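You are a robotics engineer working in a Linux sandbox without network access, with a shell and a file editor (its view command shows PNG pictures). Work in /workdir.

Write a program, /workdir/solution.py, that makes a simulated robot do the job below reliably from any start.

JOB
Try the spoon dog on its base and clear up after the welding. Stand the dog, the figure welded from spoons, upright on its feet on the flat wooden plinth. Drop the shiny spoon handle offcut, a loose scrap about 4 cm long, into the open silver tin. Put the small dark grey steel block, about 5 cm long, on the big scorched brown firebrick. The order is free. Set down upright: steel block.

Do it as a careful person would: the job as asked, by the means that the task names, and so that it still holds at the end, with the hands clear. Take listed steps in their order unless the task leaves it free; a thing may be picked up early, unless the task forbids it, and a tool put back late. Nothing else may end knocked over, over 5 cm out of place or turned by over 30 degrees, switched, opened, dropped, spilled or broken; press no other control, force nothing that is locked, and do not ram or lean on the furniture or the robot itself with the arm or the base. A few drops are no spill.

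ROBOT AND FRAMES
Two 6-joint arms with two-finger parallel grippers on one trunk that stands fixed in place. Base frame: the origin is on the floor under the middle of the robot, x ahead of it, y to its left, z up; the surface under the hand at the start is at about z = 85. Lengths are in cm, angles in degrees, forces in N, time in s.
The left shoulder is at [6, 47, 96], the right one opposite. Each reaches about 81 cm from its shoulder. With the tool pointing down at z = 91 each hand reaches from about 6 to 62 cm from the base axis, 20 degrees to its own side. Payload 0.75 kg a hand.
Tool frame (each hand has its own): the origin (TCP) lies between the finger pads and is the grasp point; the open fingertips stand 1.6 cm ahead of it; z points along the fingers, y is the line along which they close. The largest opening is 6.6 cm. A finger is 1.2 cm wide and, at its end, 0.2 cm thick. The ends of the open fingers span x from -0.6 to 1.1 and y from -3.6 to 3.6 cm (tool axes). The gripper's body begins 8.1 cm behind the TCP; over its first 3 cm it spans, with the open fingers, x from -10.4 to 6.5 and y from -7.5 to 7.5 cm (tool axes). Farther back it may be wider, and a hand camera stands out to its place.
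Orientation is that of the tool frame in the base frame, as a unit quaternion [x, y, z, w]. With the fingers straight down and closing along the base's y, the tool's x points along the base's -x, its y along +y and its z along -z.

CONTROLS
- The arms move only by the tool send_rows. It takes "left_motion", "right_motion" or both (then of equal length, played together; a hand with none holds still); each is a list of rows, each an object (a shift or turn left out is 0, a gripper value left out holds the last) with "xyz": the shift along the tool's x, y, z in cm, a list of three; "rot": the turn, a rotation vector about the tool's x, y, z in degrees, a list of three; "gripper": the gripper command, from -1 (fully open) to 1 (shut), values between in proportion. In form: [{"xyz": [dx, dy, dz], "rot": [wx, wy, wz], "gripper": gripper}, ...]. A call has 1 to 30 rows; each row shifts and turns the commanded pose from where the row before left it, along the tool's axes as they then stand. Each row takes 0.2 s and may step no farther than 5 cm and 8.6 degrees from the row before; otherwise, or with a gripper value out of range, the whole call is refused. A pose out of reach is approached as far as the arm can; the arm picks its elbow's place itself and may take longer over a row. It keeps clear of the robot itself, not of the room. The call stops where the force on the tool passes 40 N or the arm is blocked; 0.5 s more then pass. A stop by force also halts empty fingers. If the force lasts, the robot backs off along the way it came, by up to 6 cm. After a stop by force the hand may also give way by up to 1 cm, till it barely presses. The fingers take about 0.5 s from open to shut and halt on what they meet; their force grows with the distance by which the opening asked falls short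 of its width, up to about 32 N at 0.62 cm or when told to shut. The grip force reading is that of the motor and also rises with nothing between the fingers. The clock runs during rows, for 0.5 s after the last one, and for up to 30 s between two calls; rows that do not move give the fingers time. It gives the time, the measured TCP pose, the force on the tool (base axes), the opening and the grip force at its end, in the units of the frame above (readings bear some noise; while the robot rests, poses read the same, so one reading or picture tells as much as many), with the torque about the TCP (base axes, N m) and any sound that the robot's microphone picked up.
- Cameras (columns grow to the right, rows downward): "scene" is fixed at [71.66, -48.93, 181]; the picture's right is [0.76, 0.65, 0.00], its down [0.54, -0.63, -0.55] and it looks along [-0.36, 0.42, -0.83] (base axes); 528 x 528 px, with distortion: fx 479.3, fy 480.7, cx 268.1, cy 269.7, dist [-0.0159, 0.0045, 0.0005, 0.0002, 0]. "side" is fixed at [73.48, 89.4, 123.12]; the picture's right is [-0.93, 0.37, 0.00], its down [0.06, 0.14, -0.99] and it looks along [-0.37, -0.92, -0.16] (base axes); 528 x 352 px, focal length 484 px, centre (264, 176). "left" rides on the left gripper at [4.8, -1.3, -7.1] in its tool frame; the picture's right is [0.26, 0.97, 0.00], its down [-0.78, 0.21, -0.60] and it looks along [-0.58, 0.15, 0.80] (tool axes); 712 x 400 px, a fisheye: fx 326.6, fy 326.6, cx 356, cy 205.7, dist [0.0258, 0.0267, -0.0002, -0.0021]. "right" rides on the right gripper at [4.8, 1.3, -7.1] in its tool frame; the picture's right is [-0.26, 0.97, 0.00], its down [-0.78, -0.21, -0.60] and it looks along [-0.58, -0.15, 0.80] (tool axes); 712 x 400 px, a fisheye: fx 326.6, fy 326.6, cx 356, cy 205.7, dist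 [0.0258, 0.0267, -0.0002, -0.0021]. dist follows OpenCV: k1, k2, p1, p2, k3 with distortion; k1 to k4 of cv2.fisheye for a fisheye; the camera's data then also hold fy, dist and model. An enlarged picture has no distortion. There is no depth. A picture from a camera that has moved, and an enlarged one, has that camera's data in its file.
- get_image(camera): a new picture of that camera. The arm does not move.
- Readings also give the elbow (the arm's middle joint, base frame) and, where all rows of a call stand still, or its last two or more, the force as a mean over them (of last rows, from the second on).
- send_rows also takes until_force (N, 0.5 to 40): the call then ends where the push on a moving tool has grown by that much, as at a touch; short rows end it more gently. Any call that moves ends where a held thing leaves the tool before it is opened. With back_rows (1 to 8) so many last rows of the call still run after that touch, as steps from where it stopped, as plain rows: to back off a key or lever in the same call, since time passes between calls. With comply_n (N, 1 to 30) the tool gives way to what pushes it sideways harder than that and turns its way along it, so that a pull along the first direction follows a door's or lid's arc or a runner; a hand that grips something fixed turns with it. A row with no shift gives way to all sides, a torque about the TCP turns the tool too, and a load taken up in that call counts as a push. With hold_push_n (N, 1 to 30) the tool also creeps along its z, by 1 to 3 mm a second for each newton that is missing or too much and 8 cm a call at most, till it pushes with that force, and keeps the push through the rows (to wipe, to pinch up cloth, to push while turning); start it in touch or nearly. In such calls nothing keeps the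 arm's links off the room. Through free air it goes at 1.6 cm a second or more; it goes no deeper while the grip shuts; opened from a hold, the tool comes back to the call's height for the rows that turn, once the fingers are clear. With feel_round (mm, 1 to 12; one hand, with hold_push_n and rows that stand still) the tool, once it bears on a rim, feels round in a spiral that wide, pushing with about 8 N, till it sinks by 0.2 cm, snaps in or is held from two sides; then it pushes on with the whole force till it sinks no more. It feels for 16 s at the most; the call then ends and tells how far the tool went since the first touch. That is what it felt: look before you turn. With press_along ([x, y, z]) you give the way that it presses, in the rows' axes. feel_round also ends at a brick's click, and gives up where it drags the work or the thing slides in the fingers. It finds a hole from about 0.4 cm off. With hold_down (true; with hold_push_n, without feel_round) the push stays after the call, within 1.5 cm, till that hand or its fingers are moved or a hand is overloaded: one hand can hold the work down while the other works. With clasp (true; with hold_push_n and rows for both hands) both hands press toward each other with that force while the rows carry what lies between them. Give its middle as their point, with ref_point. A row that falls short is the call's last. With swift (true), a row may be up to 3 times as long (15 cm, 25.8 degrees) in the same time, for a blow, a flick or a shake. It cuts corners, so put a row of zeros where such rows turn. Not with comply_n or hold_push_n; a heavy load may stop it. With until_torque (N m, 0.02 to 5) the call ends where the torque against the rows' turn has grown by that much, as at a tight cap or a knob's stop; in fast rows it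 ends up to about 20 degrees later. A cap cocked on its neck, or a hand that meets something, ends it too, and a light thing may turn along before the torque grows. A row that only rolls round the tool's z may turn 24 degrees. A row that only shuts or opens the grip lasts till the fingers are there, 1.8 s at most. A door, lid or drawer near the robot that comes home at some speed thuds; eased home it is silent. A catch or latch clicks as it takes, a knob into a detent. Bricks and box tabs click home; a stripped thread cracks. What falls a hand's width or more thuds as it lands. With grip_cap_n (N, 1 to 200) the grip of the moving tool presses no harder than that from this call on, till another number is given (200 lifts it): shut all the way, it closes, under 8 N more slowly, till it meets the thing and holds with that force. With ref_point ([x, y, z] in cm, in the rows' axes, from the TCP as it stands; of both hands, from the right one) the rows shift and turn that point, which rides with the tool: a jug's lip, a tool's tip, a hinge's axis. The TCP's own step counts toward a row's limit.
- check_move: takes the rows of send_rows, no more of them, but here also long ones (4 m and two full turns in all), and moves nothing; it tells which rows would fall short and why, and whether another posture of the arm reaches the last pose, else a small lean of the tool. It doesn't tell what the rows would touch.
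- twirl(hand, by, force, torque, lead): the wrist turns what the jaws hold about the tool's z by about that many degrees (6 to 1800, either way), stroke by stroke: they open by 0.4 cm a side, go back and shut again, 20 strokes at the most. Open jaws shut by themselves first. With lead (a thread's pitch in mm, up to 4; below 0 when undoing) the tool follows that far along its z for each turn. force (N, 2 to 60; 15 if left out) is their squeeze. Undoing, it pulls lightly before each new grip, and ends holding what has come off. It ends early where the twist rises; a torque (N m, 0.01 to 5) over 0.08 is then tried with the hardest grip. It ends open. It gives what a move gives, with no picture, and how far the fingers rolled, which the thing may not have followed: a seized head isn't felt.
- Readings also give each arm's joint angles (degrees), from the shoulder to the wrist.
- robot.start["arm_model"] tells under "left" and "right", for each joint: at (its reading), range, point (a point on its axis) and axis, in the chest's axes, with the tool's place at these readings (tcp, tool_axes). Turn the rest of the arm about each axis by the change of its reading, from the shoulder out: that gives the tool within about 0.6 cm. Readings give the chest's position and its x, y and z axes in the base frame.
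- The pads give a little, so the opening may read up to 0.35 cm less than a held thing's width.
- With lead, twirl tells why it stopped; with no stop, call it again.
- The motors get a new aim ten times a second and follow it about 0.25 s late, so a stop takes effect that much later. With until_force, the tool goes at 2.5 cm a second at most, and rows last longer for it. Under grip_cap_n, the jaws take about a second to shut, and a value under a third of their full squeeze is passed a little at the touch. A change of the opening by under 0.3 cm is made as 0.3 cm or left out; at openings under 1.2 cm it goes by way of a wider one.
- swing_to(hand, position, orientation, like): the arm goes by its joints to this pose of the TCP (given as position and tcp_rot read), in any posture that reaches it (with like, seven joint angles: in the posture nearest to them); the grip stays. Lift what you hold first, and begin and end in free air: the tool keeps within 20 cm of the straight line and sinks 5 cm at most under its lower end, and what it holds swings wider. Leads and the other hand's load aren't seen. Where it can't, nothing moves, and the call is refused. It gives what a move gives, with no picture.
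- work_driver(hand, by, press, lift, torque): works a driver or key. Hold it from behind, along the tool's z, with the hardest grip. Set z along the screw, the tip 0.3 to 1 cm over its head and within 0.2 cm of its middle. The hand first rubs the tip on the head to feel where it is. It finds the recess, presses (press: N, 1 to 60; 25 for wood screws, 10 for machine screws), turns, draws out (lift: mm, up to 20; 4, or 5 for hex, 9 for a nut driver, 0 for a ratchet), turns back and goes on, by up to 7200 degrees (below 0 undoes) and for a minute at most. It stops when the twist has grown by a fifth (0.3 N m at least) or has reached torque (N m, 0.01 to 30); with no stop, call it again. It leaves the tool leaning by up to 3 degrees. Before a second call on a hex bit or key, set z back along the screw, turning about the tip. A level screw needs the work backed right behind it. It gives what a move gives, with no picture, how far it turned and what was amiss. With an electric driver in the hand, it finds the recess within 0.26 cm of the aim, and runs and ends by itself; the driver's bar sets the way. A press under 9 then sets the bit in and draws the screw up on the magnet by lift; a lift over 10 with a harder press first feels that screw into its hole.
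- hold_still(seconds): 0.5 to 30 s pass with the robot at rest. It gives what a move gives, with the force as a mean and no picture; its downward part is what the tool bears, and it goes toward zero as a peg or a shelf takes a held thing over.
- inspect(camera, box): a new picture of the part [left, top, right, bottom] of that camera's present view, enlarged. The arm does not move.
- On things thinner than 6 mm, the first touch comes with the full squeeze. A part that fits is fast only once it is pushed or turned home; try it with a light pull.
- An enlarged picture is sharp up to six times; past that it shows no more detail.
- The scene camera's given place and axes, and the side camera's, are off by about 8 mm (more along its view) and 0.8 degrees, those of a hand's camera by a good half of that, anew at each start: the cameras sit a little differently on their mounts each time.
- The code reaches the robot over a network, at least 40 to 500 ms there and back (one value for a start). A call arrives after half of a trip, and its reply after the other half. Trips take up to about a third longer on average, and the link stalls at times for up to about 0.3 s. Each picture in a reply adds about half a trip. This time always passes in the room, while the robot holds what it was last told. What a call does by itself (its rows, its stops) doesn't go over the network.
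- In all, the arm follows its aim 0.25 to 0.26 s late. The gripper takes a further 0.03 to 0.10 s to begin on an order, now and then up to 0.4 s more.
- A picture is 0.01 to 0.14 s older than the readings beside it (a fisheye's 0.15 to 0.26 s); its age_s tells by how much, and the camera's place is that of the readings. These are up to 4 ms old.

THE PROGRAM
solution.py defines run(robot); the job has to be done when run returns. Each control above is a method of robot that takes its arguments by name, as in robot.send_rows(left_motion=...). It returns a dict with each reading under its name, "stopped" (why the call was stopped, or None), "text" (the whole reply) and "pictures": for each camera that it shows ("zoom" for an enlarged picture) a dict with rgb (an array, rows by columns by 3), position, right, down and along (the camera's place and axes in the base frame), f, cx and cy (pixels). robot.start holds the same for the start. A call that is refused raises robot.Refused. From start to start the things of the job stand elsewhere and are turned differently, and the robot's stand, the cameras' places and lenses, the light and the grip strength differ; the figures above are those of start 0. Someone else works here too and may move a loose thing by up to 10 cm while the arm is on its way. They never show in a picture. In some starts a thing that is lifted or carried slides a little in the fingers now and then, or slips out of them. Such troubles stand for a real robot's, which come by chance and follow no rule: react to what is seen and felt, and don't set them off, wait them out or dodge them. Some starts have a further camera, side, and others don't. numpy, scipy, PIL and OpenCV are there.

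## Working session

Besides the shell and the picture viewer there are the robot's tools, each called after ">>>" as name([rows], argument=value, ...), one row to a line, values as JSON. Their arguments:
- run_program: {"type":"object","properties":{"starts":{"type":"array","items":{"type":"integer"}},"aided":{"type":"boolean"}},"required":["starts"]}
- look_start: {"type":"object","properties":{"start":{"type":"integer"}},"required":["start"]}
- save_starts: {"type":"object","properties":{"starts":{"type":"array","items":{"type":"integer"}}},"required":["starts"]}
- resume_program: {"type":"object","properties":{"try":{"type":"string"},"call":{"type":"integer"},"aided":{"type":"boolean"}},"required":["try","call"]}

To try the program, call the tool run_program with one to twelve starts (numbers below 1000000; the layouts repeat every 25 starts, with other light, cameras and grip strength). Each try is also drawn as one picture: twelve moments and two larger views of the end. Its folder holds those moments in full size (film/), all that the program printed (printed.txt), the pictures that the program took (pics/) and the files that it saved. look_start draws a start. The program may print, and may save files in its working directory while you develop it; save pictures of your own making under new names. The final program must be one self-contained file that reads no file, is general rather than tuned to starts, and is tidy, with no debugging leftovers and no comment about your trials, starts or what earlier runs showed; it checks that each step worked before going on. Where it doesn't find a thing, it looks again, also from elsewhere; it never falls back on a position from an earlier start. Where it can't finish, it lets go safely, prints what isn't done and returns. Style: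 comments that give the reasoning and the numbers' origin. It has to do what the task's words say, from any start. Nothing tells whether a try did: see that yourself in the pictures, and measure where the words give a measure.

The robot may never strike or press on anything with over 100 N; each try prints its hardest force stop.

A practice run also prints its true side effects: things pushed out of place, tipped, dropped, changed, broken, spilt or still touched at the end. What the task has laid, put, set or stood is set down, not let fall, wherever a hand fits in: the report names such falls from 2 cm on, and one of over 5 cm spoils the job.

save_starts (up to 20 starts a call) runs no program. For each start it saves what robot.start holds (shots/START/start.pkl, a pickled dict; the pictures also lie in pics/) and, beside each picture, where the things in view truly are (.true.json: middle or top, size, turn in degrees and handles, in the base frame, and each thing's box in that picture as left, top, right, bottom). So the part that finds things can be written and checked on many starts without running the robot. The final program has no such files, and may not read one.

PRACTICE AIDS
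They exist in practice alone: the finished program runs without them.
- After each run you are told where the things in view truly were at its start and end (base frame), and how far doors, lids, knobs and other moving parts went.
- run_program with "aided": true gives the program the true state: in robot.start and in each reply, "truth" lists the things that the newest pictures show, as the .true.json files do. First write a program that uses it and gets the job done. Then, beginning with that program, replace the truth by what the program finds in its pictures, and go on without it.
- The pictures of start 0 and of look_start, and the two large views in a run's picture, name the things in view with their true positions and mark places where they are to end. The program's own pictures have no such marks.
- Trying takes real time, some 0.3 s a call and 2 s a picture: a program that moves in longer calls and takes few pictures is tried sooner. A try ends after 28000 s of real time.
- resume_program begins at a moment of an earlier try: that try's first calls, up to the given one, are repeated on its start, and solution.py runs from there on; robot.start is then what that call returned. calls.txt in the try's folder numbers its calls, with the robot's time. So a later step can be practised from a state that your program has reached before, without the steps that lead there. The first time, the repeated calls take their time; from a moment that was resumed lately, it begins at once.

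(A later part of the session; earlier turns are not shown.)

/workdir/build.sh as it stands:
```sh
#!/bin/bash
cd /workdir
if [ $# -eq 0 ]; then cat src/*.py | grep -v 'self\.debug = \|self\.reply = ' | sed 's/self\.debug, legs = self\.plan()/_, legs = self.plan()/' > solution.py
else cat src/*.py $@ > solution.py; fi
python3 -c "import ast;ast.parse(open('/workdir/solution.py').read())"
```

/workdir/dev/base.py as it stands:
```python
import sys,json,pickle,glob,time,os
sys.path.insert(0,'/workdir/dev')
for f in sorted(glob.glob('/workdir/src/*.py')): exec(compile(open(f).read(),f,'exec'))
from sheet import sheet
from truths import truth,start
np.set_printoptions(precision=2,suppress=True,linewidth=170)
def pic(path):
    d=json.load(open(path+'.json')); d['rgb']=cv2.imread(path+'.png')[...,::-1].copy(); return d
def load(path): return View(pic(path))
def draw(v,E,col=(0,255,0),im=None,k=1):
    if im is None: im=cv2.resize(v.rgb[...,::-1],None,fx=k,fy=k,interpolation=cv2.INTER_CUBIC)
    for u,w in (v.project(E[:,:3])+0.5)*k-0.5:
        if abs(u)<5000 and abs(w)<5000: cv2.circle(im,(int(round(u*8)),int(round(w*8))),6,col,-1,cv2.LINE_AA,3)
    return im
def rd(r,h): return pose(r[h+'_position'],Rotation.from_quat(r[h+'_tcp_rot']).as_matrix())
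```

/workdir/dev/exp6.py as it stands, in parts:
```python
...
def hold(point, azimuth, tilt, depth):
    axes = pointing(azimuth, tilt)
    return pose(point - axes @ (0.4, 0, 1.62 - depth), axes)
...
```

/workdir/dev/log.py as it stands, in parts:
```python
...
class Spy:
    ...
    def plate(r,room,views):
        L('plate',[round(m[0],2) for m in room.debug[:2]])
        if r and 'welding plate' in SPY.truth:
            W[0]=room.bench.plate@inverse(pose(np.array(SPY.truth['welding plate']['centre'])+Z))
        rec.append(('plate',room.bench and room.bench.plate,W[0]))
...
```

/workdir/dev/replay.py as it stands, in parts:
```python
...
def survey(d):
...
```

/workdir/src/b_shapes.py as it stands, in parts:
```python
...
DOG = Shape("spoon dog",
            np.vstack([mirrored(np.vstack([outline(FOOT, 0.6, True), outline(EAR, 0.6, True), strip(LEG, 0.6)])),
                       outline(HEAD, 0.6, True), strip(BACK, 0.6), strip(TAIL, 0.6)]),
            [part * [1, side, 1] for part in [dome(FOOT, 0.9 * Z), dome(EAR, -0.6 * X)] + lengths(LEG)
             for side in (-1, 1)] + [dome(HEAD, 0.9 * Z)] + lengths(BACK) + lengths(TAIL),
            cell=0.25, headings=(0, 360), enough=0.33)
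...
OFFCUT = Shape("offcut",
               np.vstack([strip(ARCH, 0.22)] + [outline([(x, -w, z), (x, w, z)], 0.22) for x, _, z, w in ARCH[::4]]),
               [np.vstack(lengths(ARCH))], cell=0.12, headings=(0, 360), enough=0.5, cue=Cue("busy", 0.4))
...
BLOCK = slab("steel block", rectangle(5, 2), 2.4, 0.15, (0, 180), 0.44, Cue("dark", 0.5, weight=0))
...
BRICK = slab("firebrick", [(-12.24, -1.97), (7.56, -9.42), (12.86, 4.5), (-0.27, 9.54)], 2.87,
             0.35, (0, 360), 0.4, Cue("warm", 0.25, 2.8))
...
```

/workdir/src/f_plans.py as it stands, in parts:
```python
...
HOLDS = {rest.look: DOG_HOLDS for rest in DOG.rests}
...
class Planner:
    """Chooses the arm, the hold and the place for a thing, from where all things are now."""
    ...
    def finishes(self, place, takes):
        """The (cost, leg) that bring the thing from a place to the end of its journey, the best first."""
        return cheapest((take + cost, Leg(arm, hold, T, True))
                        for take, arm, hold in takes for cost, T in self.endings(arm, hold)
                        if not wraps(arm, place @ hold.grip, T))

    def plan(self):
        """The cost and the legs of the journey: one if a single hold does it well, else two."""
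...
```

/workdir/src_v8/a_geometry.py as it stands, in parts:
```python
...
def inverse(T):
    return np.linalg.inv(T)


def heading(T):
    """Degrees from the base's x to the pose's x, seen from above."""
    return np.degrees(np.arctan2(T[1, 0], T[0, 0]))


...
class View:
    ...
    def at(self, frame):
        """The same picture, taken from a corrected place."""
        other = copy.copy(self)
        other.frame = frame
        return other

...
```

>>> run_program(starts=[2,5,9,14,20], aided=true)

```text
start 2: the program ran to its end; ended at 271 s after 140 calls; force stops 0; side effects: none; picture: runs/062_start2/film.png
truly, at the start (base frame, cm): spoon dog middle [43.6, 7.8, 96.2], turned -152.0 degrees; wooden plinth middle [34.4, -16.0, 88.2], turned 1.0 degrees; spoon handle offcut middle [30.4, 29.5, 87.5], turned -112.0 degrees; quench tin middle [66.0, 7.4, 90.7], turned -114.0 degrees; steel block middle [25.7, 12.4, 88.2], turned -164.0 degrees; scorched firebrick middle [41.9, 26.8, 88.5], turned -90.0 degrees; lamp arm middle [51.0, -60.4, 120.1], turned to 0.0 degrees (shut 0.0, open 35.0); earth clamp lever middle [26.3, 40.0, 89.8], turned to -1.0 degrees (shut 0.0, open 22.0); lamp head middle [23.8, -46.7, 149.3], turned to 0.0 degrees (shut 0.0, open 60.0); earth clamp middle [26.3, 39.6, 86.2], turned -90.0 degrees; welding plate middle [38.8, 4.7, 86.0], turned -90.0 degrees; lamp button middle [48.6, -61.2, 86.6], slid to -0.0 (shut 0.0, open 0.4); bent spoon leg middle [37.6, 49.5, 91.1], turned -110.0 degrees; bent spoon leg middle [32.9, 56.7, 91.1], turned -80.0 degrees; pliers middle [49.8, 46.1, 85.8], turned 90.0 degrees
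truly, at the end (base frame, cm): spoon dog middle [43.6, 7.8, 96.2], turned -152.0 degrees; wooden plinth middle [34.4, -16.0, 88.2], turned 1.0 degrees; spoon handle offcut middle [30.4, 29.5, 87.5], turned -112.0 degrees; quench tin middle [66.0, 7.4, 90.7], turned -114.0 degrees; steel block middle [44.1, 27.4, 91.1], turned 42.0 degrees; scorched firebrick middle [41.9, 26.8, 88.5], turned -90.0 degrees; earth clamp lever middle [26.3, 40.0, 89.8], turned to -1.0 degrees (shut 0.0, open 22.0); bent spoon leg middle [32.9, 56.7, 91.1], turned -80.0 degrees; bent spoon leg middle [37.6, 49.5, 91.1], turned -110.0 degrees; earth clamp middle [26.3, 39.6, 86.2], turned -90.0 degrees; lamp arm middle [51.0, -60.4, 120.1], turned to 0.0 degrees (shut 0.0, open 35.0); lamp head middle [23.8, -46.7, 149.3], turned to 0.0 degrees (shut 0.0, open 60.0); teaspoon middle [31.5, 71.0, 85.4], turned -90.0 degrees; pliers middle [49.8, 46.1, 85.8], turned 90.0 degrees; lamp button middle [48.6, -61.2, 86.6], slid to -0.0 (shut 0.0, open 0.4)
truly, parts that move: lamp arm turns from 0 (shut) to 35 (open) degrees: 0 at the start, 0 to 0 on the way, 0 at the end; earth clamp lever turns from 0 (shut) to 22 (open) degrees: -1 at the start, -1 to -1 on the way, -1 at the end; lamp head turns from 0 (shut) to 60 (open) degrees: 0 at the start, 0 to 0 on the way, 0 at the end; lamp button slides from 0 (shut) to 4 (open) mm: -0 at the start, -0 to -0 on the way, -0 at the end
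spoon dog to the plinth: NOT done
steel block to the firebrick: done
offcut to the tin: NOT done

start 5: the program ran to its end; ended at 309 s after 135 calls; force stops 0; side effects: none; picture: runs/062_start5/film.png
truly, at the start (base frame, cm): spoon dog middle [43.6, 2.8, 96.2], turned -152.0 degrees; wooden plinth middle [39.5, -17.6, 88.2], turned 0.0 degrees; spoon handle offcut middle [30.4, 24.5, 87.5], turned -112.0 degrees; quench tin middle [69.3, 9.8, 90.7], turned -21.0 degrees; steel block middle [26.7, 6.3, 88.2], turned -174.0 degrees; scorched firebrick middle [41.9, 21.8, 88.5], turned -90.0 degrees; earth clamp lever middle [26.3, 35.0, 89.8], turned to -1.0 degrees (shut 0.0, open 22.0); welding plate middle [38.8, -0.3, 86.0], turned -90.0 degrees; earth clamp middle [26.3, 34.6, 86.2], turned -90.0 degrees; bent spoon leg middle [37.6, 44.5, 91.1], turned -110.0 degrees; bent spoon leg middle [32.9, 51.7, 91.1], turned -80.0 degrees; pliers middle [49.8, 41.1, 85.8], turned 90.0 degrees; broken firebrick middle [59.9, 36.0, 86.5], turned -90.0 degrees
truly, at the end (base frame, cm): spoon dog middle [43.6, 2.8, 96.2], turned -152.0 degrees; wooden plinth middle [39.5, -17.6, 88.2], turned 0.0 degrees; spoon handle offcut middle [30.4, 24.5, 87.5], turned -112.0 degrees; quench tin middle [69.3, 9.8, 90.7], turned -21.0 degrees; steel block middle [43.4, 22.3, 91.1], turned 177.0 degrees; scorched firebrick middle [41.9, 21.8, 88.5], turned -90.0 degrees; bent spoon leg middle [32.9, 51.7, 91.1], turned -80.0 degrees; earth clamp lever middle [26.3, 35.0, 89.8], turned to -1.0 degrees (shut 0.0, open 22.0); bent spoon leg middle [37.6, 44.5, 91.1], turned -110.0 degrees; earth clamp middle [26.3, 34.6, 86.2], turned -90.0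 degrees; lamp arm middle [51.0, -65.4, 120.1], turned to 0.0 degrees (shut 0.0, open 35.0); teaspoon middle [31.5, 66.0, 85.4], turned -90.0 degrees; teaspoon middle [39.9, 63.5, 85.4], turned -93.0 degrees; teaspoon middle [44.6, 63.0, 85.4], turned -86.0 degrees; pliers middle [49.8, 41.1, 85.8], turned 90.0 degrees; spoon handle middle [34.1, 77.5, 85.4], turned to 0.0 degrees (shut 0.0, open 90.0)
truly, parts that move: earth clamp lever turns from 0 (shut) to 22 (open) degrees: -1 at the start, -1 to -1 on the way, -1 at the end; spoon handle turns from 0 (shut) to 90 (open) degrees: 0 at the start, 0 to 0 on the way, 0 at the end; lamp arm turns from 0 (shut) to 35 (open) degrees: 0 at the start, 0 to 0 on the way, 0 at the end; lamp button slides from 0 (shut) to 4 (open) mm: -0 at the start, -0 to -0 on the way, -0 at the end; top bench drawer slides from 0 (shut) to 380 (open) mm: 0 at the start, 0 to 0 on the way, 0 at the end
spoon dog to the plinth: NOT done
steel block to the firebrick: done
offcut to the tin: NOT done

start 9: the program ran to its end; ended at 261 s after 125 calls; force stops 0; side effects: none; picture: runs/062_start9/film.png
truly, at the start (base frame, cm): spoon dog middle [43.6, 12.8, 96.2], turned -152.0 degrees; wooden plinth middle [39.5, -8.3, 88.2], turned 166.0 degrees; spoon handle offcut middle [30.4, 34.5, 87.5], turned -112.0 degrees; quench tin middle [66.8, 12.7, 90.7], turned -82.0 degrees; steel block middle [25.5, 25.9, 88.2], turned 27.0 degrees; scorched firebrick middle [41.9, 31.8, 88.5], turned -90.0 degrees; lamp arm middle [51.0, -55.4, 120.1], turned to 0.0 degrees (shut 0.0, open 35.0); earth clamp lever middle [26.3, 45.0, 89.8], turned to -1.0 degrees (shut 0.0, open 22.0); earth clamp middle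 [26.3, 44.6, 86.2], turned -90.0 degrees; lamp head middle [23.8, -41.7, 149.3], turned to 0.0 degrees (shut 0.0, open 60.0); bent spoon leg middle [37.6, 54.5, 91.1], turned -110.0 degrees; lamp button middle [48.6, -56.2, 86.6], slid to -0.0 (shut 0.0, open 0.4); welding plate middle [38.8, 9.7, 86.0], turned -90.0 degrees; bent spoon leg middle [32.9, 61.7, 91.1], turned -80.0 degrees; pliers middle [49.8, 51.1, 85.8], turned 90.0 degrees
truly, at the end (base frame, cm): spoon dog middle [43.6, 12.8, 96.2], turned -152.0 degrees; wooden plinth middle [39.5, -8.3, 88.2], turned 166.0 degrees; spoon handle offcut middle [30.4, 34.5, 87.5], turned -112.0 degrees; quench tin middle [66.8, 12.7, 90.7], turned -82.0 degrees; steel block middle [44.1, 32.5, 91.1], turned -137.0 degrees; scorched firebrick middle [41.9, 31.8, 88.5], turned -90.0 degrees; earth clamp lever middle [26.3, 45.0, 89.8], turned to -1.0 degrees (shut 0.0, open 22.0); earth clamp middle [26.3, 44.6, 86.2], turned -90.0 degrees; lamp arm middle [51.0, -55.4, 120.1], turned to 0.0 degrees (shut 0.0, open 35.0); bent spoon leg middle [37.6, 54.5, 91.1], turned -110.0 degrees; bent spoon leg middle [32.9, 61.7, 91.1], turned -80.0 degrees; lamp head middle [23.8, -41.7, 149.3], turned to 0.0 degrees (shut 0.0, open 60.0); lamp button middle [48.6, -56.2, 86.6], slid to -0.0 (shut 0.0, open 0.4); pliers middle [49.8, 51.1, 85.8], turned 90.0 degrees; teaspoon middle [31.5, 76.0, 85.4], turned -90.0 degrees; teaspoon middle [39.9, 73.5, 85.4], turned -93.0 degrees
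truly, parts that move: lamp arm turns from 0 (shut) to 35 (open) degrees: 0 at the start, 0 to 0 on the way, 0 at the end; earth clamp lever turns from 0 (shut) to 22 (open) degrees: -1 at the start, -1 to -1 on the way, -1 at the end; lamp head turns from 0 (shut) to 60 (open) degrees: 0 at the start, 0 to 0 on the way, 0 at the end; lamp button slides from 0 (shut) to 4 (open) mm: -0 at the start, -0 to -0 on the way, -0 at the end
spoon dog to the plinth: NOT done
steel block to the firebrick: done
offcut to the tin: NOT done

start 14: the program ran to its end; ended at 121 s after 57 calls; force stops 1, the hardest at 43 N; side effects: none; picture: runs/062_start14/film.png
truly, at the start (base frame, cm): spoon dog middle [48.6, 12.8, 96.2], turned -152.0 degrees; wooden plinth middle [38.6, -12.2, 88.2], turned 166.0 degrees; spoon handle offcut middle [35.4, 34.5, 87.5], turned -112.0 degrees; quench tin middle [73.8, 18.2, 90.7], turned -126.0 degrees; steel block middle [31.3, 10.5, 88.2], turned -131.0 degrees; scorched firebrick middle [46.9, 31.8, 88.5], turned -90.0 degrees; lamp arm middle [56.0, -55.4, 120.1], turned to 0.0 degrees (shut 0.0, open 35.0); earth clamp lever middle [31.3, 45.0, 89.8], turned to -1.0 degrees (shut 0.0, open 22.0); earth clamp middle [31.3, 44.6, 86.2], turned -90.0 degrees; lamp head middle [28.8, -41.7, 149.3], turned to 0.0 degrees (shut 0.0, open 60.0); welding plate middle [43.8, 9.7, 86.0], turned -90.0 degrees; bent spoon leg middle [42.6, 54.5, 91.1], turned -110.0 degrees; lamp button middle [53.6, -56.2, 86.6], slid to -0.0 (shut 0.0, open 0.4); bent spoon leg middle [37.9, 61.7, 91.1], turned -80.0 degrees; pliers middle [54.8, 51.1, 85.8], turned 90.0 degrees
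truly, at the end (base frame, cm): spoon dog middle [48.6, 12.8, 96.2], turned -152.0 degrees; wooden plinth middle [38.6, -12.2, 88.2], turned 166.0 degrees; spoon handle offcut middle [35.4, 34.5, 87.5], turned -112.0 degrees; quench tin middle [73.8, 18.2, 90.7], turned -126.0 degrees; steel block middle [47.4, 32.3, 91.1], turned -16.0 degrees; scorched firebrick middle [46.9, 31.8, 88.5], turned -90.0 degrees; earth clamp lever middle [31.3, 45.0, 89.8], turned to -1.0 degrees (shut 0.0, open 22.0); earth clamp middle [31.3, 44.6, 86.2], turned -90.0 degrees; bent spoon leg middle [37.9, 61.7, 91.1], turned -80.0 degrees; bent spoon leg middle [42.6, 54.5, 91.1], turned -110.0 degrees; lamp arm middle [56.0, -55.4, 120.1], turned to 0.0 degrees (shut 0.0, open 35.0); lamp head middle [28.8, -41.7, 149.3], turned to 0.0 degrees (shut 0.0, open 60.0); lamp button middle [53.6, -56.2, 86.6], slid to -0.0 (shut 0.0, open 0.4); teaspoon middle [36.5, 76.0, 85.4], turned -90.0 degrees; pliers middle [54.8, 51.1, 85.8], turned 90.0 degrees; teaspoon middle [44.9, 73.5, 85.4], turned -93.0 degrees
truly, parts that move: lamp arm turns from 0 (shut) to 35 (open) degrees: 0 at the start, 0 to 0 on the way, 0 at the end; earth clamp lever turns from 0 (shut) to 22 (open) degrees: -1 at the start, -1 to -1 on the way, -1 at the end; lamp head turns from 0 (shut) to 60 (open) degrees: 0 at the start, 0 to 0 on the way, 0 at the end; lamp button slides from 0 (shut) to 4 (open) mm: -0 at the start, -0 to -0 on the way, -0 at the end; top bench drawer slides from 0 (shut) to 380 (open) mm: 0 at the start, 0 to 0 on the way, 0 at the end
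the hand was stopped near the steel block
spoon dog to the plinth: NOT done
steel block to the firebrick: done
offcut to the tin: NOT done

start 20: the program ran to its end; ended at 259 s after 118 calls; force stops 0; side effects: none; picture: runs/062_start20/film.png
truly, at the start (base frame, cm): spoon dog middle [43.6, 7.8, 96.2], turned -152.0 degrees; wooden plinth middle [39.9, -17.9, 88.2], turned -173.0 degrees; spoon handle offcut middle [30.4, 29.5, 87.5], turned -112.0 degrees; quench tin middle [67.2, 8.8, 90.7], turned 103.0 degrees; steel block middle [28.0, 17.0, 88.2], turned -90.0 degrees; scorched firebrick middle [41.9, 26.8, 88.5], turned -90.0 degrees; lamp arm middle [51.0, -60.4, 120.1], turned to 0.0 degrees (shut 0.0, open 35.0); earth clamp lever middle [26.3, 40.0, 89.8], turned to -1.0 degrees (shut 0.0, open 22.0); lamp head middle [23.8, -46.7, 149.3], turned to 0.0 degrees (shut 0.0, open 60.0); welding plate middle [38.8, 4.7, 86.0], turned -90.0 degrees; earth clamp middle [26.3, 39.6, 86.2], turned -90.0 degrees; lamp button middle [48.6, -61.2, 86.6], slid to -0.0 (shut 0.0, open 0.4); bent spoon leg middle [37.6, 49.5, 91.1], turned -110.0 degrees; bent spoon leg middle [32.9, 56.7, 91.1], turned -80.0 degrees; pliers middle [49.8, 46.1, 85.8], turned 90.0 degrees
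truly, at the end (base frame, cm): spoon dog middle [43.6, 7.8, 96.2], turned -152.0 degrees; wooden plinth middle [39.9, -17.9, 88.2], turned -173.0 degrees; spoon handle offcut middle [30.4, 29.5, 87.5], turned -112.0 degrees; quench tin middle [67.2, 8.8, 90.7], turned 103.0 degrees; steel block middle [43.8, 27.5, 91.1], turned -132.0 degrees; scorched firebrick middle [41.9, 26.8, 88.5], turned -90.0 degrees; earth clamp lever middle [26.3, 40.0, 89.8], turned to -1.0 degrees (shut 0.0, open 22.0); bent spoon leg middle [32.9, 56.7, 91.1], turned -80.0 degrees; bent spoon leg middle [37.6, 49.5, 91.1], turned -110.0 degrees; earth clamp middle [26.3, 39.6, 86.2], turned -90.0 degrees; lamp arm middle [51.0, -60.4, 120.1], turned to 0.0 degrees (shut 0.0, open 35.0); lamp head middle [23.8, -46.7, 149.3], turned to 0.0 degrees (shut 0.0, open 60.0); pliers middle [49.8, 46.1, 85.8], turned 90.0 degrees; lamp button middle [48.6, -61.2, 86.6], slid to -0.0 (shut 0.0, open 0.4)
truly, parts that move: lamp arm turns from 0 (shut) to 35 (open) degrees: 0 at the start, 0 to 0 on the way, 0 at the end; earth clamp lever turns from 0 (shut) to 22 (open) degrees: -1 at the start, -1 to -1 on the way, -1 at the end; lamp head turns from 0 (shut) to 60 (open) degrees: 0 at the start, 0 to 0 on the way, 0 at the end; lamp button slides from 0 (shut) to 4 (open) mm: -0 at the start, -0 to -0 on the way, -0 at the end; top bench drawer slides from 0 (shut) to 380 (open) mm: 0 at the start, 0 to 0 on the way, 0 at the end; tape hook slides from 0 (shut) to 70 (open) mm: -0 at the start, -0 to -0 on the way, -0 at the end
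spoon dog to the plinth: NOT done
steel block to the firebrick: done
offcut to the tin: NOT done
```

```bash
cd /workdir; for s in 2 5 9 14 20; do echo == $s; grep -E "SABOTAGE|PLAN|TROUBLE|STOP|shut" runs/062_start$s/out.txt | cut -c1-150; grep "seek steel" runs/062_start$s/out.txt | tail -1| cut -c1-160; done
```

```text
== 2
[13] PLAN steel block left az-0 roll0 tilt-15 cost 3.4 last [43.9  27.46 92.06]
[20] TROUBLE the steel block is not where it was
[22] PLAN steel block left az-0 roll0 tilt-30 cost 7.0 last [44.28 27.42 91.88]
[33]  shut gap 1.94 33.2
[61]  shut gap 4.94 32.6
[65] SABOTAGE
[75] PLAN steel block left dir90 camhead dip0 cost 12.6 RELAY [47.53 29.83 92.29]
[89]  shut gap 2.37 33.5
[101] PLAN steel block left az-90 roll-0 tilt-70 cost 4.3 last [44.22 27.35 91.73]
[114]  shut gap 4.94 32.9
[140]   seek steel block True 0.74 2nd 0.26 [43.96 26.82 89.87] 133  | true [43.99 26.82 91.1 ] yaw 132 tilt 0
== 5
[14] PLAN steel block left az-0 roll0 tilt-15 cost 3.1 last [43.51 21.82 92.06]
[25]  shut gap 1.94 32.6
[52]  shut gap 4.94 32.6
[59] SABOTAGE
[70] PLAN steel block left dir90 camhead dip0 cost 12.0 RELAY [43.66 22.93 92.29]
[81]  shut gap 2.36 32.8
[93] PLAN steel block left az90 roll0 tilt70 cost 4.9 last [43.07 21.3  92.33]
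[105]  shut gap 4.94 33.3
[135]   seek steel block True 0.75 2nd 0.25 [42.77 21.14 89.87] -92  | true [42.77 21.13 91.1 ] yaw -93 tilt 0
== 9
[14] PLAN steel block left az180 roll0 tilt-0 cost 2.4 last [43.17 34.43 92.19]
[25]  shut gap 1.98 25.0
[49]  shut gap 4.98 24.7
[53] SABOTAGE
[64] PLAN steel block left dir90 camhead dip0 cost 12.3 RELAY [39.65 36.04 92.29]
[75]  shut gap 2.36 24.9
[86] PLAN steel block left az-90 roll-0 tilt-70 cost 4.7 last [43.84 35.24 91.72]
[97]  shut gap 4.98 25.0
[125]   seek steel block True 0.7 2nd 0.13 [43.65 34.83 89.87] 131  | true [43.57 34.75 91.1 ] yaw -47 tilt 0
== 14
[13] PLAN steel block left az-0 roll0 tilt-15 cost 6.1 last [46.87 30.75 92.06]
[26]  shut gap 1.93 33.5
[44]    STOP [] stopped in row 5 (left hand): the force on the tool passed its limit at 43 N (the readings are from after the stop); the commanded pos
[44] TROUBLE the hand was stopped near the steel block
[57]   seek steel block True 0.8 2nd 0.34 [47.12 31.2  89.87] -105  | true [47.07 31.2  91.1 ] yaw 75 tilt 0
== 20
[12] PLAN steel block left az-0 roll0 tilt-0 cost 2.0 last [45.2  27.62 92.19]
[23]  shut gap 1.94 32.8
[47]  shut gap 4.93 33.3
[51] SABOTAGE
[60] PLAN steel block left dir90 camhead dip0 cost 12.3 RELAY [45.65 30.31 92.29]
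[72]  shut gap 2.35 32.7
[83] PLAN steel block left az-90 roll-0 tilt-70 cost 4.9 last [45.39 27.81 91.72]
[94]  shut gap 4.96 32.8
[118]   seek steel block True 0.85 2nd 0.19 [44.83 27.33 89.87] 138  | true [44.81 27.41 91.1 ] yaw -42 tilt 0
```

```bash
cd /workdir; ./build.sh; cd dev; cat > q89.py <<'E'
from replay import *
room,rest=survey('059_start1069')
for s,T in room.at.items(): print(s.name,T[:3,3],round(heading(T),1))
print([(round(v,2),T[:3,3],round(heading(T))) for v,T in room.debug[:4]])
print(' '.join(f'{n}{t[0]}' for n,t in rest))
print('plate',room.bench.plate[:3,3],heading(room.bench.plate), [a.foot for a in room.arms],[a.bias for a in room.arms])
print('rel offcut in brick',(inverse(room.at[BRICK])@room.at[OFFCUT])[:3,3],heading(inverse(room.at[BRICK])@room.at[OFFCUT]))
for a in room.arms: a.read=a.home
for label in ('start','dog on plinth','block on brick'):
    P=Planner(room,OFFCUT); here=room.at[OFFCUT]
    takes=P.takes(here,product(room.arms,HOLDS[OFFCUT])); fin=P.finishes(here,takes); c,legs=P.plan()
    print(label,len(takes),len(fin),round(c,1),legs and [(l.arm.side,l.last) for l in legs],flush=True)
    sh=DOG if label=='start' else BLOCK
    if label!='block on brick':
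        c,legs=Planner(room,sh).plan(); room.at[sh]=legs[-1].target@inverse(legs[-1].hold.grip)
E
timeout 550 python3 -u q89.py; awk '{printf "%s:%s:%s ",$1,$2,substr($4,1,1)}' ../runs/059_start1069/calls.txt
```

```text
tin [ 72.51 -19.89  85.  ] -0.9
spoon dog [ 43.24 -11.86  87.  ] 28.8
plinth [ 34.1  -31.12  87.  ] 5.3
firebrick [41.34  7.19 87.  ] -0.1
steel block [ 26.56 -11.29  86.99] 85.1
offcut [30.08  9.82 87.02] -110.2
[(np.float64(0.6), array([30.08,  9.82, 87.02]), -110), (np.float64(0.52), array([29.71,  8.95, 87.  ]), -112), (np.float64(0.34), array([23.64,  4.53, 87.01]), -117), (np.float64(0.32), array([ 23.43, -40.73,  87.  ]), -103)]
21l 22z 24l 25z 29l 30z 34l 35z 38l 39z 54l 55z 57l 58z 61l 62z 66l 67z 76l 77z 84r 85z 87r 88z 90r 91z 98r 99z 101r 102z 105r 106z 114r 115z 118r 119z 121r 122z 125r 126z 130r 131z 134r 135z 140r 141z 149l 150z 152l 153z 155l 156z 159l 160z 169l 170z 173z 174z 175z 176z 177z 178z
plate [ 38.38 -14.9   87.  ] 0.13048995077665457 [array([ 6.11, 46.68, 96.09]), array([  6.72, -47.6 ,  96.05])] [array([-0.54,  0.02,  0.63,  4.91,  3.55,  2.12]), array([-0.73, -0.32, -0.34,  5.78,  0.82,  1.64])]
rel offcut in brick [-11.26   2.62   0.02] -110.17397824911548
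start 41 6 16.4 [('left', False), ('right', True)]
dog on plinth 41 6 16.5 [('left', False), ('right', True)]
block on brick 41 6 16.5 [('left', False), ('right', True)]
1:2.2:s 2:4.8:s 3:5.0:i 4:5.4:i 5:5.7:i 6:6.1:i 7:6.4:i 8:6.8:i 9:18.4:s 10:18.7:g 11:22.6:s 12:27.6:s 13:27.8:g 14:60.0:s 15:65.9:s 16:66.1:g 17:66.7:i 18:70.0:s 19:70.2:g 20:70.7:i 21:73.7:s 22:75.0:s 23:75.3:g 24:75.7:i 25:77.5:s 26:81.7:s 27:82.0:g 28:82.3:i 29:91.5:s 30:91.8:g 31:92.1:i 32:96.5:s 33:99.1:s 34:100.4:s 35:101.8:s 36:103.5:s 37:105.0:s 38:108.0:s 39:133.5:s 40:141.4:s 41:144.7:s 42:144.9:g 43:145.5:i 44:148.5:s 45:148.7:g 46:149.3:i 47:152.3:s 48:152.5:g 49:152.9:i 50:154.8:s 51:159.0:s 52:159.2:g 53:159.7:i 54:165.0:s 55:166.4:s 56:169.1:s 57:170.4:s 58:172.2:s 59:173.7:s 60:176.7:s 61:176.9:g 62:177.5:i 63:188.4:s 64:194.7:s 65:201.9:s 66:203.3:s 67:203.5:g 68:204.1:i 69:207.9:s 70:208.2:g 71:208.7:i 72:212.1:s 73:212.3:g 74:212.8:i 75:214.7:s 76:223.0:s 77:229.7:s 78:231.8:s 79:232.1:g 80:232.9:i 81:237.0:s 82:237.2:g 83:238.1:i 84:242.5:s 85:242.8:g 86:243.6:i 87:248.1:s 88:251.1:s 89:254.0:s 90:261.4:s 91:268.1:s 92:273.9:s 93:274.1:g 94:274.7:i 95:278.4:s 96:278.7:g 97:279.2:i 98:282.2:s 99:282.4:g 100:283.0:i 101:285.2:s 102:290.6:s 103:290.9:g 104:291.5:i 105:294.1:s 106:295.8:s 107:296.0:g 108:296.6:i 109:303.6:s 110:307.0:s 111:307.2:g 112:307.8:i 113:309.8:s 114:311.3:s 115:314.0:s 116:314.2:g 117:314.8:i 118:331.3:s 119:338.8:s 120:343.7:s 121:351.1:s 122:352.0:s 123:352.2:g 124:352.8:i 125:356.3:s 126:356.5:g 127:357.0:i 128:360.2:s 129:360.4:g 130:360.8:i 131:362.7:s 132:369.0:s 133:369.2:g 134:369.8:i 135:372.0:s 136:373.4:s 137:376.3:s 138:377.6:s 139:379.4:s 140:380.9:s 141:383.9:s 142:384.1:g 143:384.8:i 144:390.7:s 145:390.9:i 146:391.3:i 147:391.6:i 148:392.0:i 149:392.3:i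 150:392.7:i 
```

View /workdir/runs/059_start1069/film.png

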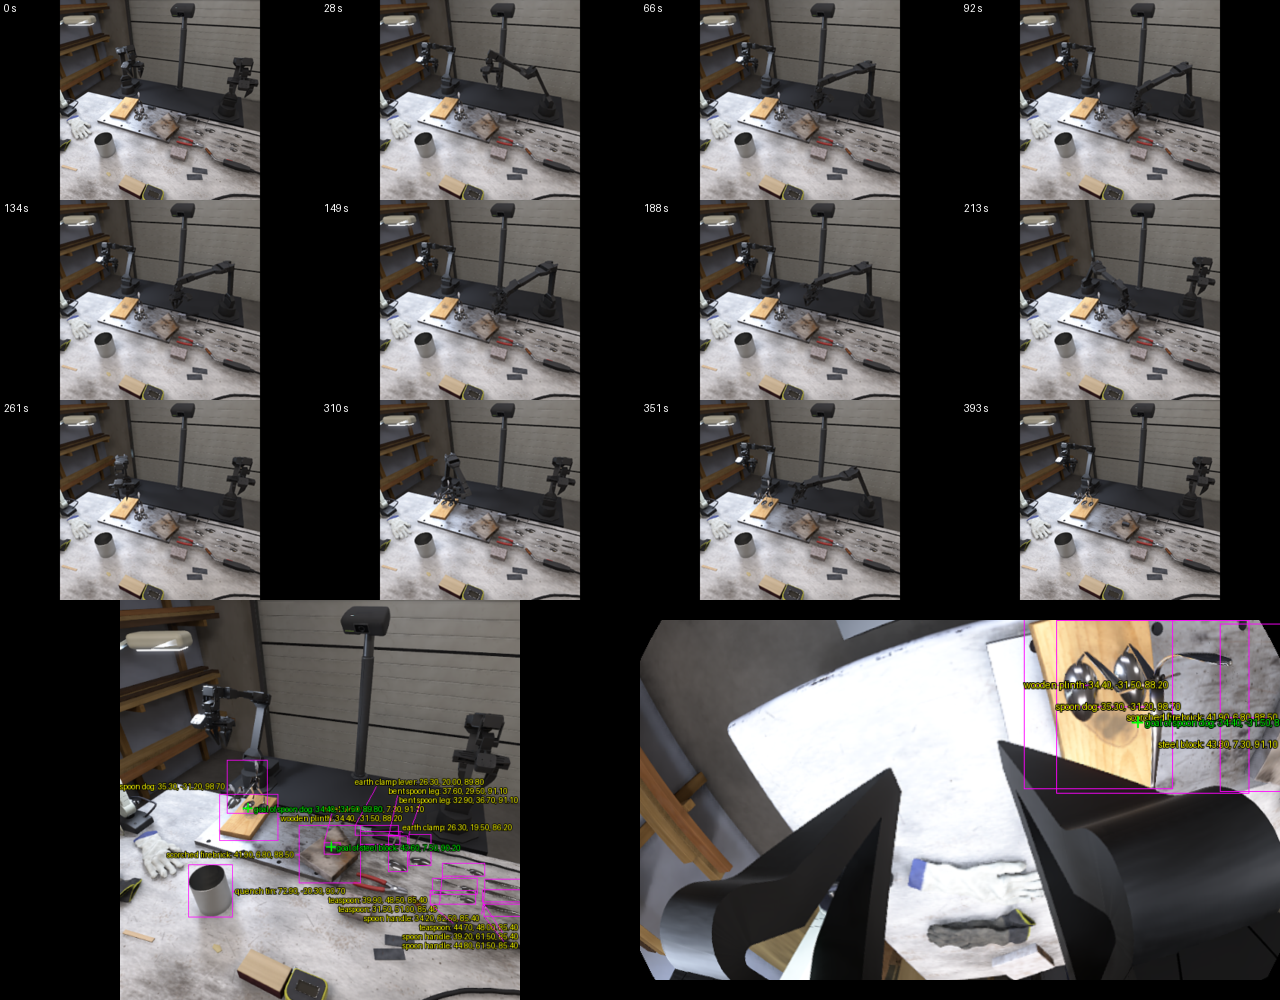

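```bash
cd /workdir && ./build.sh && awk 'length>120' solution.py | wc -l && wc -l solution.py && grep -n -i -E "debug|pickle|open\(|truth|start[0-9]|trial|TODO" solution.py | head -20; cp solution.py /tmp/solution_v9.py; rm -rf src_v9; cp -r src src_v9; python3 -c "import ast;ast.parse(open('solution.py').read());print('ok')"; diff <(cat /tmp/solution_v8.py) solution.py | head -200
```

```text
0
2059 solution.py
741:                trials = []
745:                    trials.append(np.linalg.solve(A.T @ A + prior, -A.T @ miss[three].ravel() / 0.25))
746:                x = max(trials, key=lambda d: alike @ np.exp(-((miss + J @ d) ** 2).sum(1) / (2 * slack ** 2))
ok
360a361,364
> # The block's top and foot have the same outline, but each long side has a faint mottle of its own. Here
> # they are in squares of 5 mm, seen from outside with the top up, from 0 to 9 (about a sixth lighter).
> MOTTLES = np.array([[list(row) for row in side.split()] for side in (
>     "566545324 334446621 212478720 411479752", "664201465 236723664 238975334 324564014")], float)
577a582,595
> def mottle(views, T):
>     """How like one of its long sides the block looks from above as it lies at T: 1 at best, 0 if unseen."""
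>     xs, zs = np.linspace(-2.2, 2.2, 45), np.linspace(2.15, 0.25, 20)
>     side = apply(T, np.stack(np.broadcast_arrays(xs, -1.0, zs[:, None]), -1))
>     ramps = np.c_[np.ones(36), np.indices((4, 9)).reshape(2, -1).T]
> 
>     def pattern(grey):  # the steel's sheen lays a ramp over it
>         return unit(grey.ravel() - ramps @ np.linalg.lstsq(ramps, grey.ravel(), rcond=None)[0])
> 
>     seen = [view.sample(view.tone, view.project(side))[..., 0].reshape(4, 5, 9, 5).mean((1, 3))
>             for view in views if view.shows(view.project(side)).all()]
>     return max((pattern(grey) @ pattern(known) for grey in seen for known in MOTTLES), default=0)
> 
> 
1128c1146
<             T = T if near is None else facing(shape, T, near)
---
>             T = T if near is None else facing(shape, T, near, clear)
1276c1294
< def facing(shape, T, earlier):
---
> def facing(shape, T, earlier, views):
1280,1281c1298,1303
<     if shape is BLOCK and lean(T) > 45 > lean(earlier):  # it has toppled, and so its top leads
<         return max(both, key=lambda U: U[:3, 2] @ (apply(U, shape.middle) - earlier[:3, 3]))
---
>     if shape is BLOCK and lean(T) > 45:
>         likeness = [mottle(views, U) for U in both]  # 0.6 to 1 the right way round, and 0.3 less the other
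>         if max(likeness) > 0.6 and np.ptp(likeness) > 0.25:
>             return both[np.argmax(likeness)]
>         if lean(earlier) < 45:  # it has just toppled, and so its top most likely leads
>             return max(both, key=lambda U: U[:3, 2] @ (apply(U, shape.middle) - earlier[:3, 3]))
1375c1397,1398
< # grip: the tool's pose in the thing's frame. leaning: the thing's pose on its place when it is let go.
---
> # grip: the tool's pose in the thing's frame. leaning: the thing's pose on its place when it is let go,
> # or None for a hold that can only bring it to a stopover.
1429a1453
> # Where there is no room at an end, it is first taken across and laid down in the open.
1431,1432c1455,1459
< HOLDS[BLOCK.rests[1].look] = [Hold(inverse(BLOCK.rests[1].frame) @ hold.grip, FULL_GAP, hold.cost, ON_EDGE)
<                               for hold in holds((0, 0, 1.1), 0.6, FULL_GAP, (90, 270), range(-50, 51, 5))]
---
> BY_ENDS = holds((0, 0, 1.1), 0.6, FULL_GAP, (90, 270), range(-50, 51, 5))
> ACROSS = [hold for x in (-1.4, 0, 1.4) for hold in holds(
>     (x, 0, 1.4), 0.6, 3.8, (0, 180), range(-30, 31, 15), (0, -12, 12), 1.5 + abs(x) / 2)]
> HOLDS[BLOCK.rests[1].look] = [hold._replace(grip=inverse(BLOCK.rests[1].frame) @ hold.grip, leaning=leaning)
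>                               for ways, leaning in ((BY_ENDS, ON_EDGE), (ACROSS, None)) for hold in ways]
1527a1555,1556
>         if hold.leaning is None:
>             return []
1746,1748c1775,1778
<         """The things, of those given with their earlier poses, that someone has moved."""
<         return [shape for shape, T in since.items() if displaced(shape, T, self.room.at[shape])
<                 or shape.rest(T) is not shape.rest(self.room.at[shape])]
---
>         """The things, of those given with their earlier poses, that prove to lie elsewhere or another way."""
>         now = self.room.at
>         return [shape for shape, T in since.items() if displaced(shape, T, now[shape])
>                 or shape.rest(T) is not shape.rest(now[shape]) or apart(T, now[shape])[1] > 120]
```

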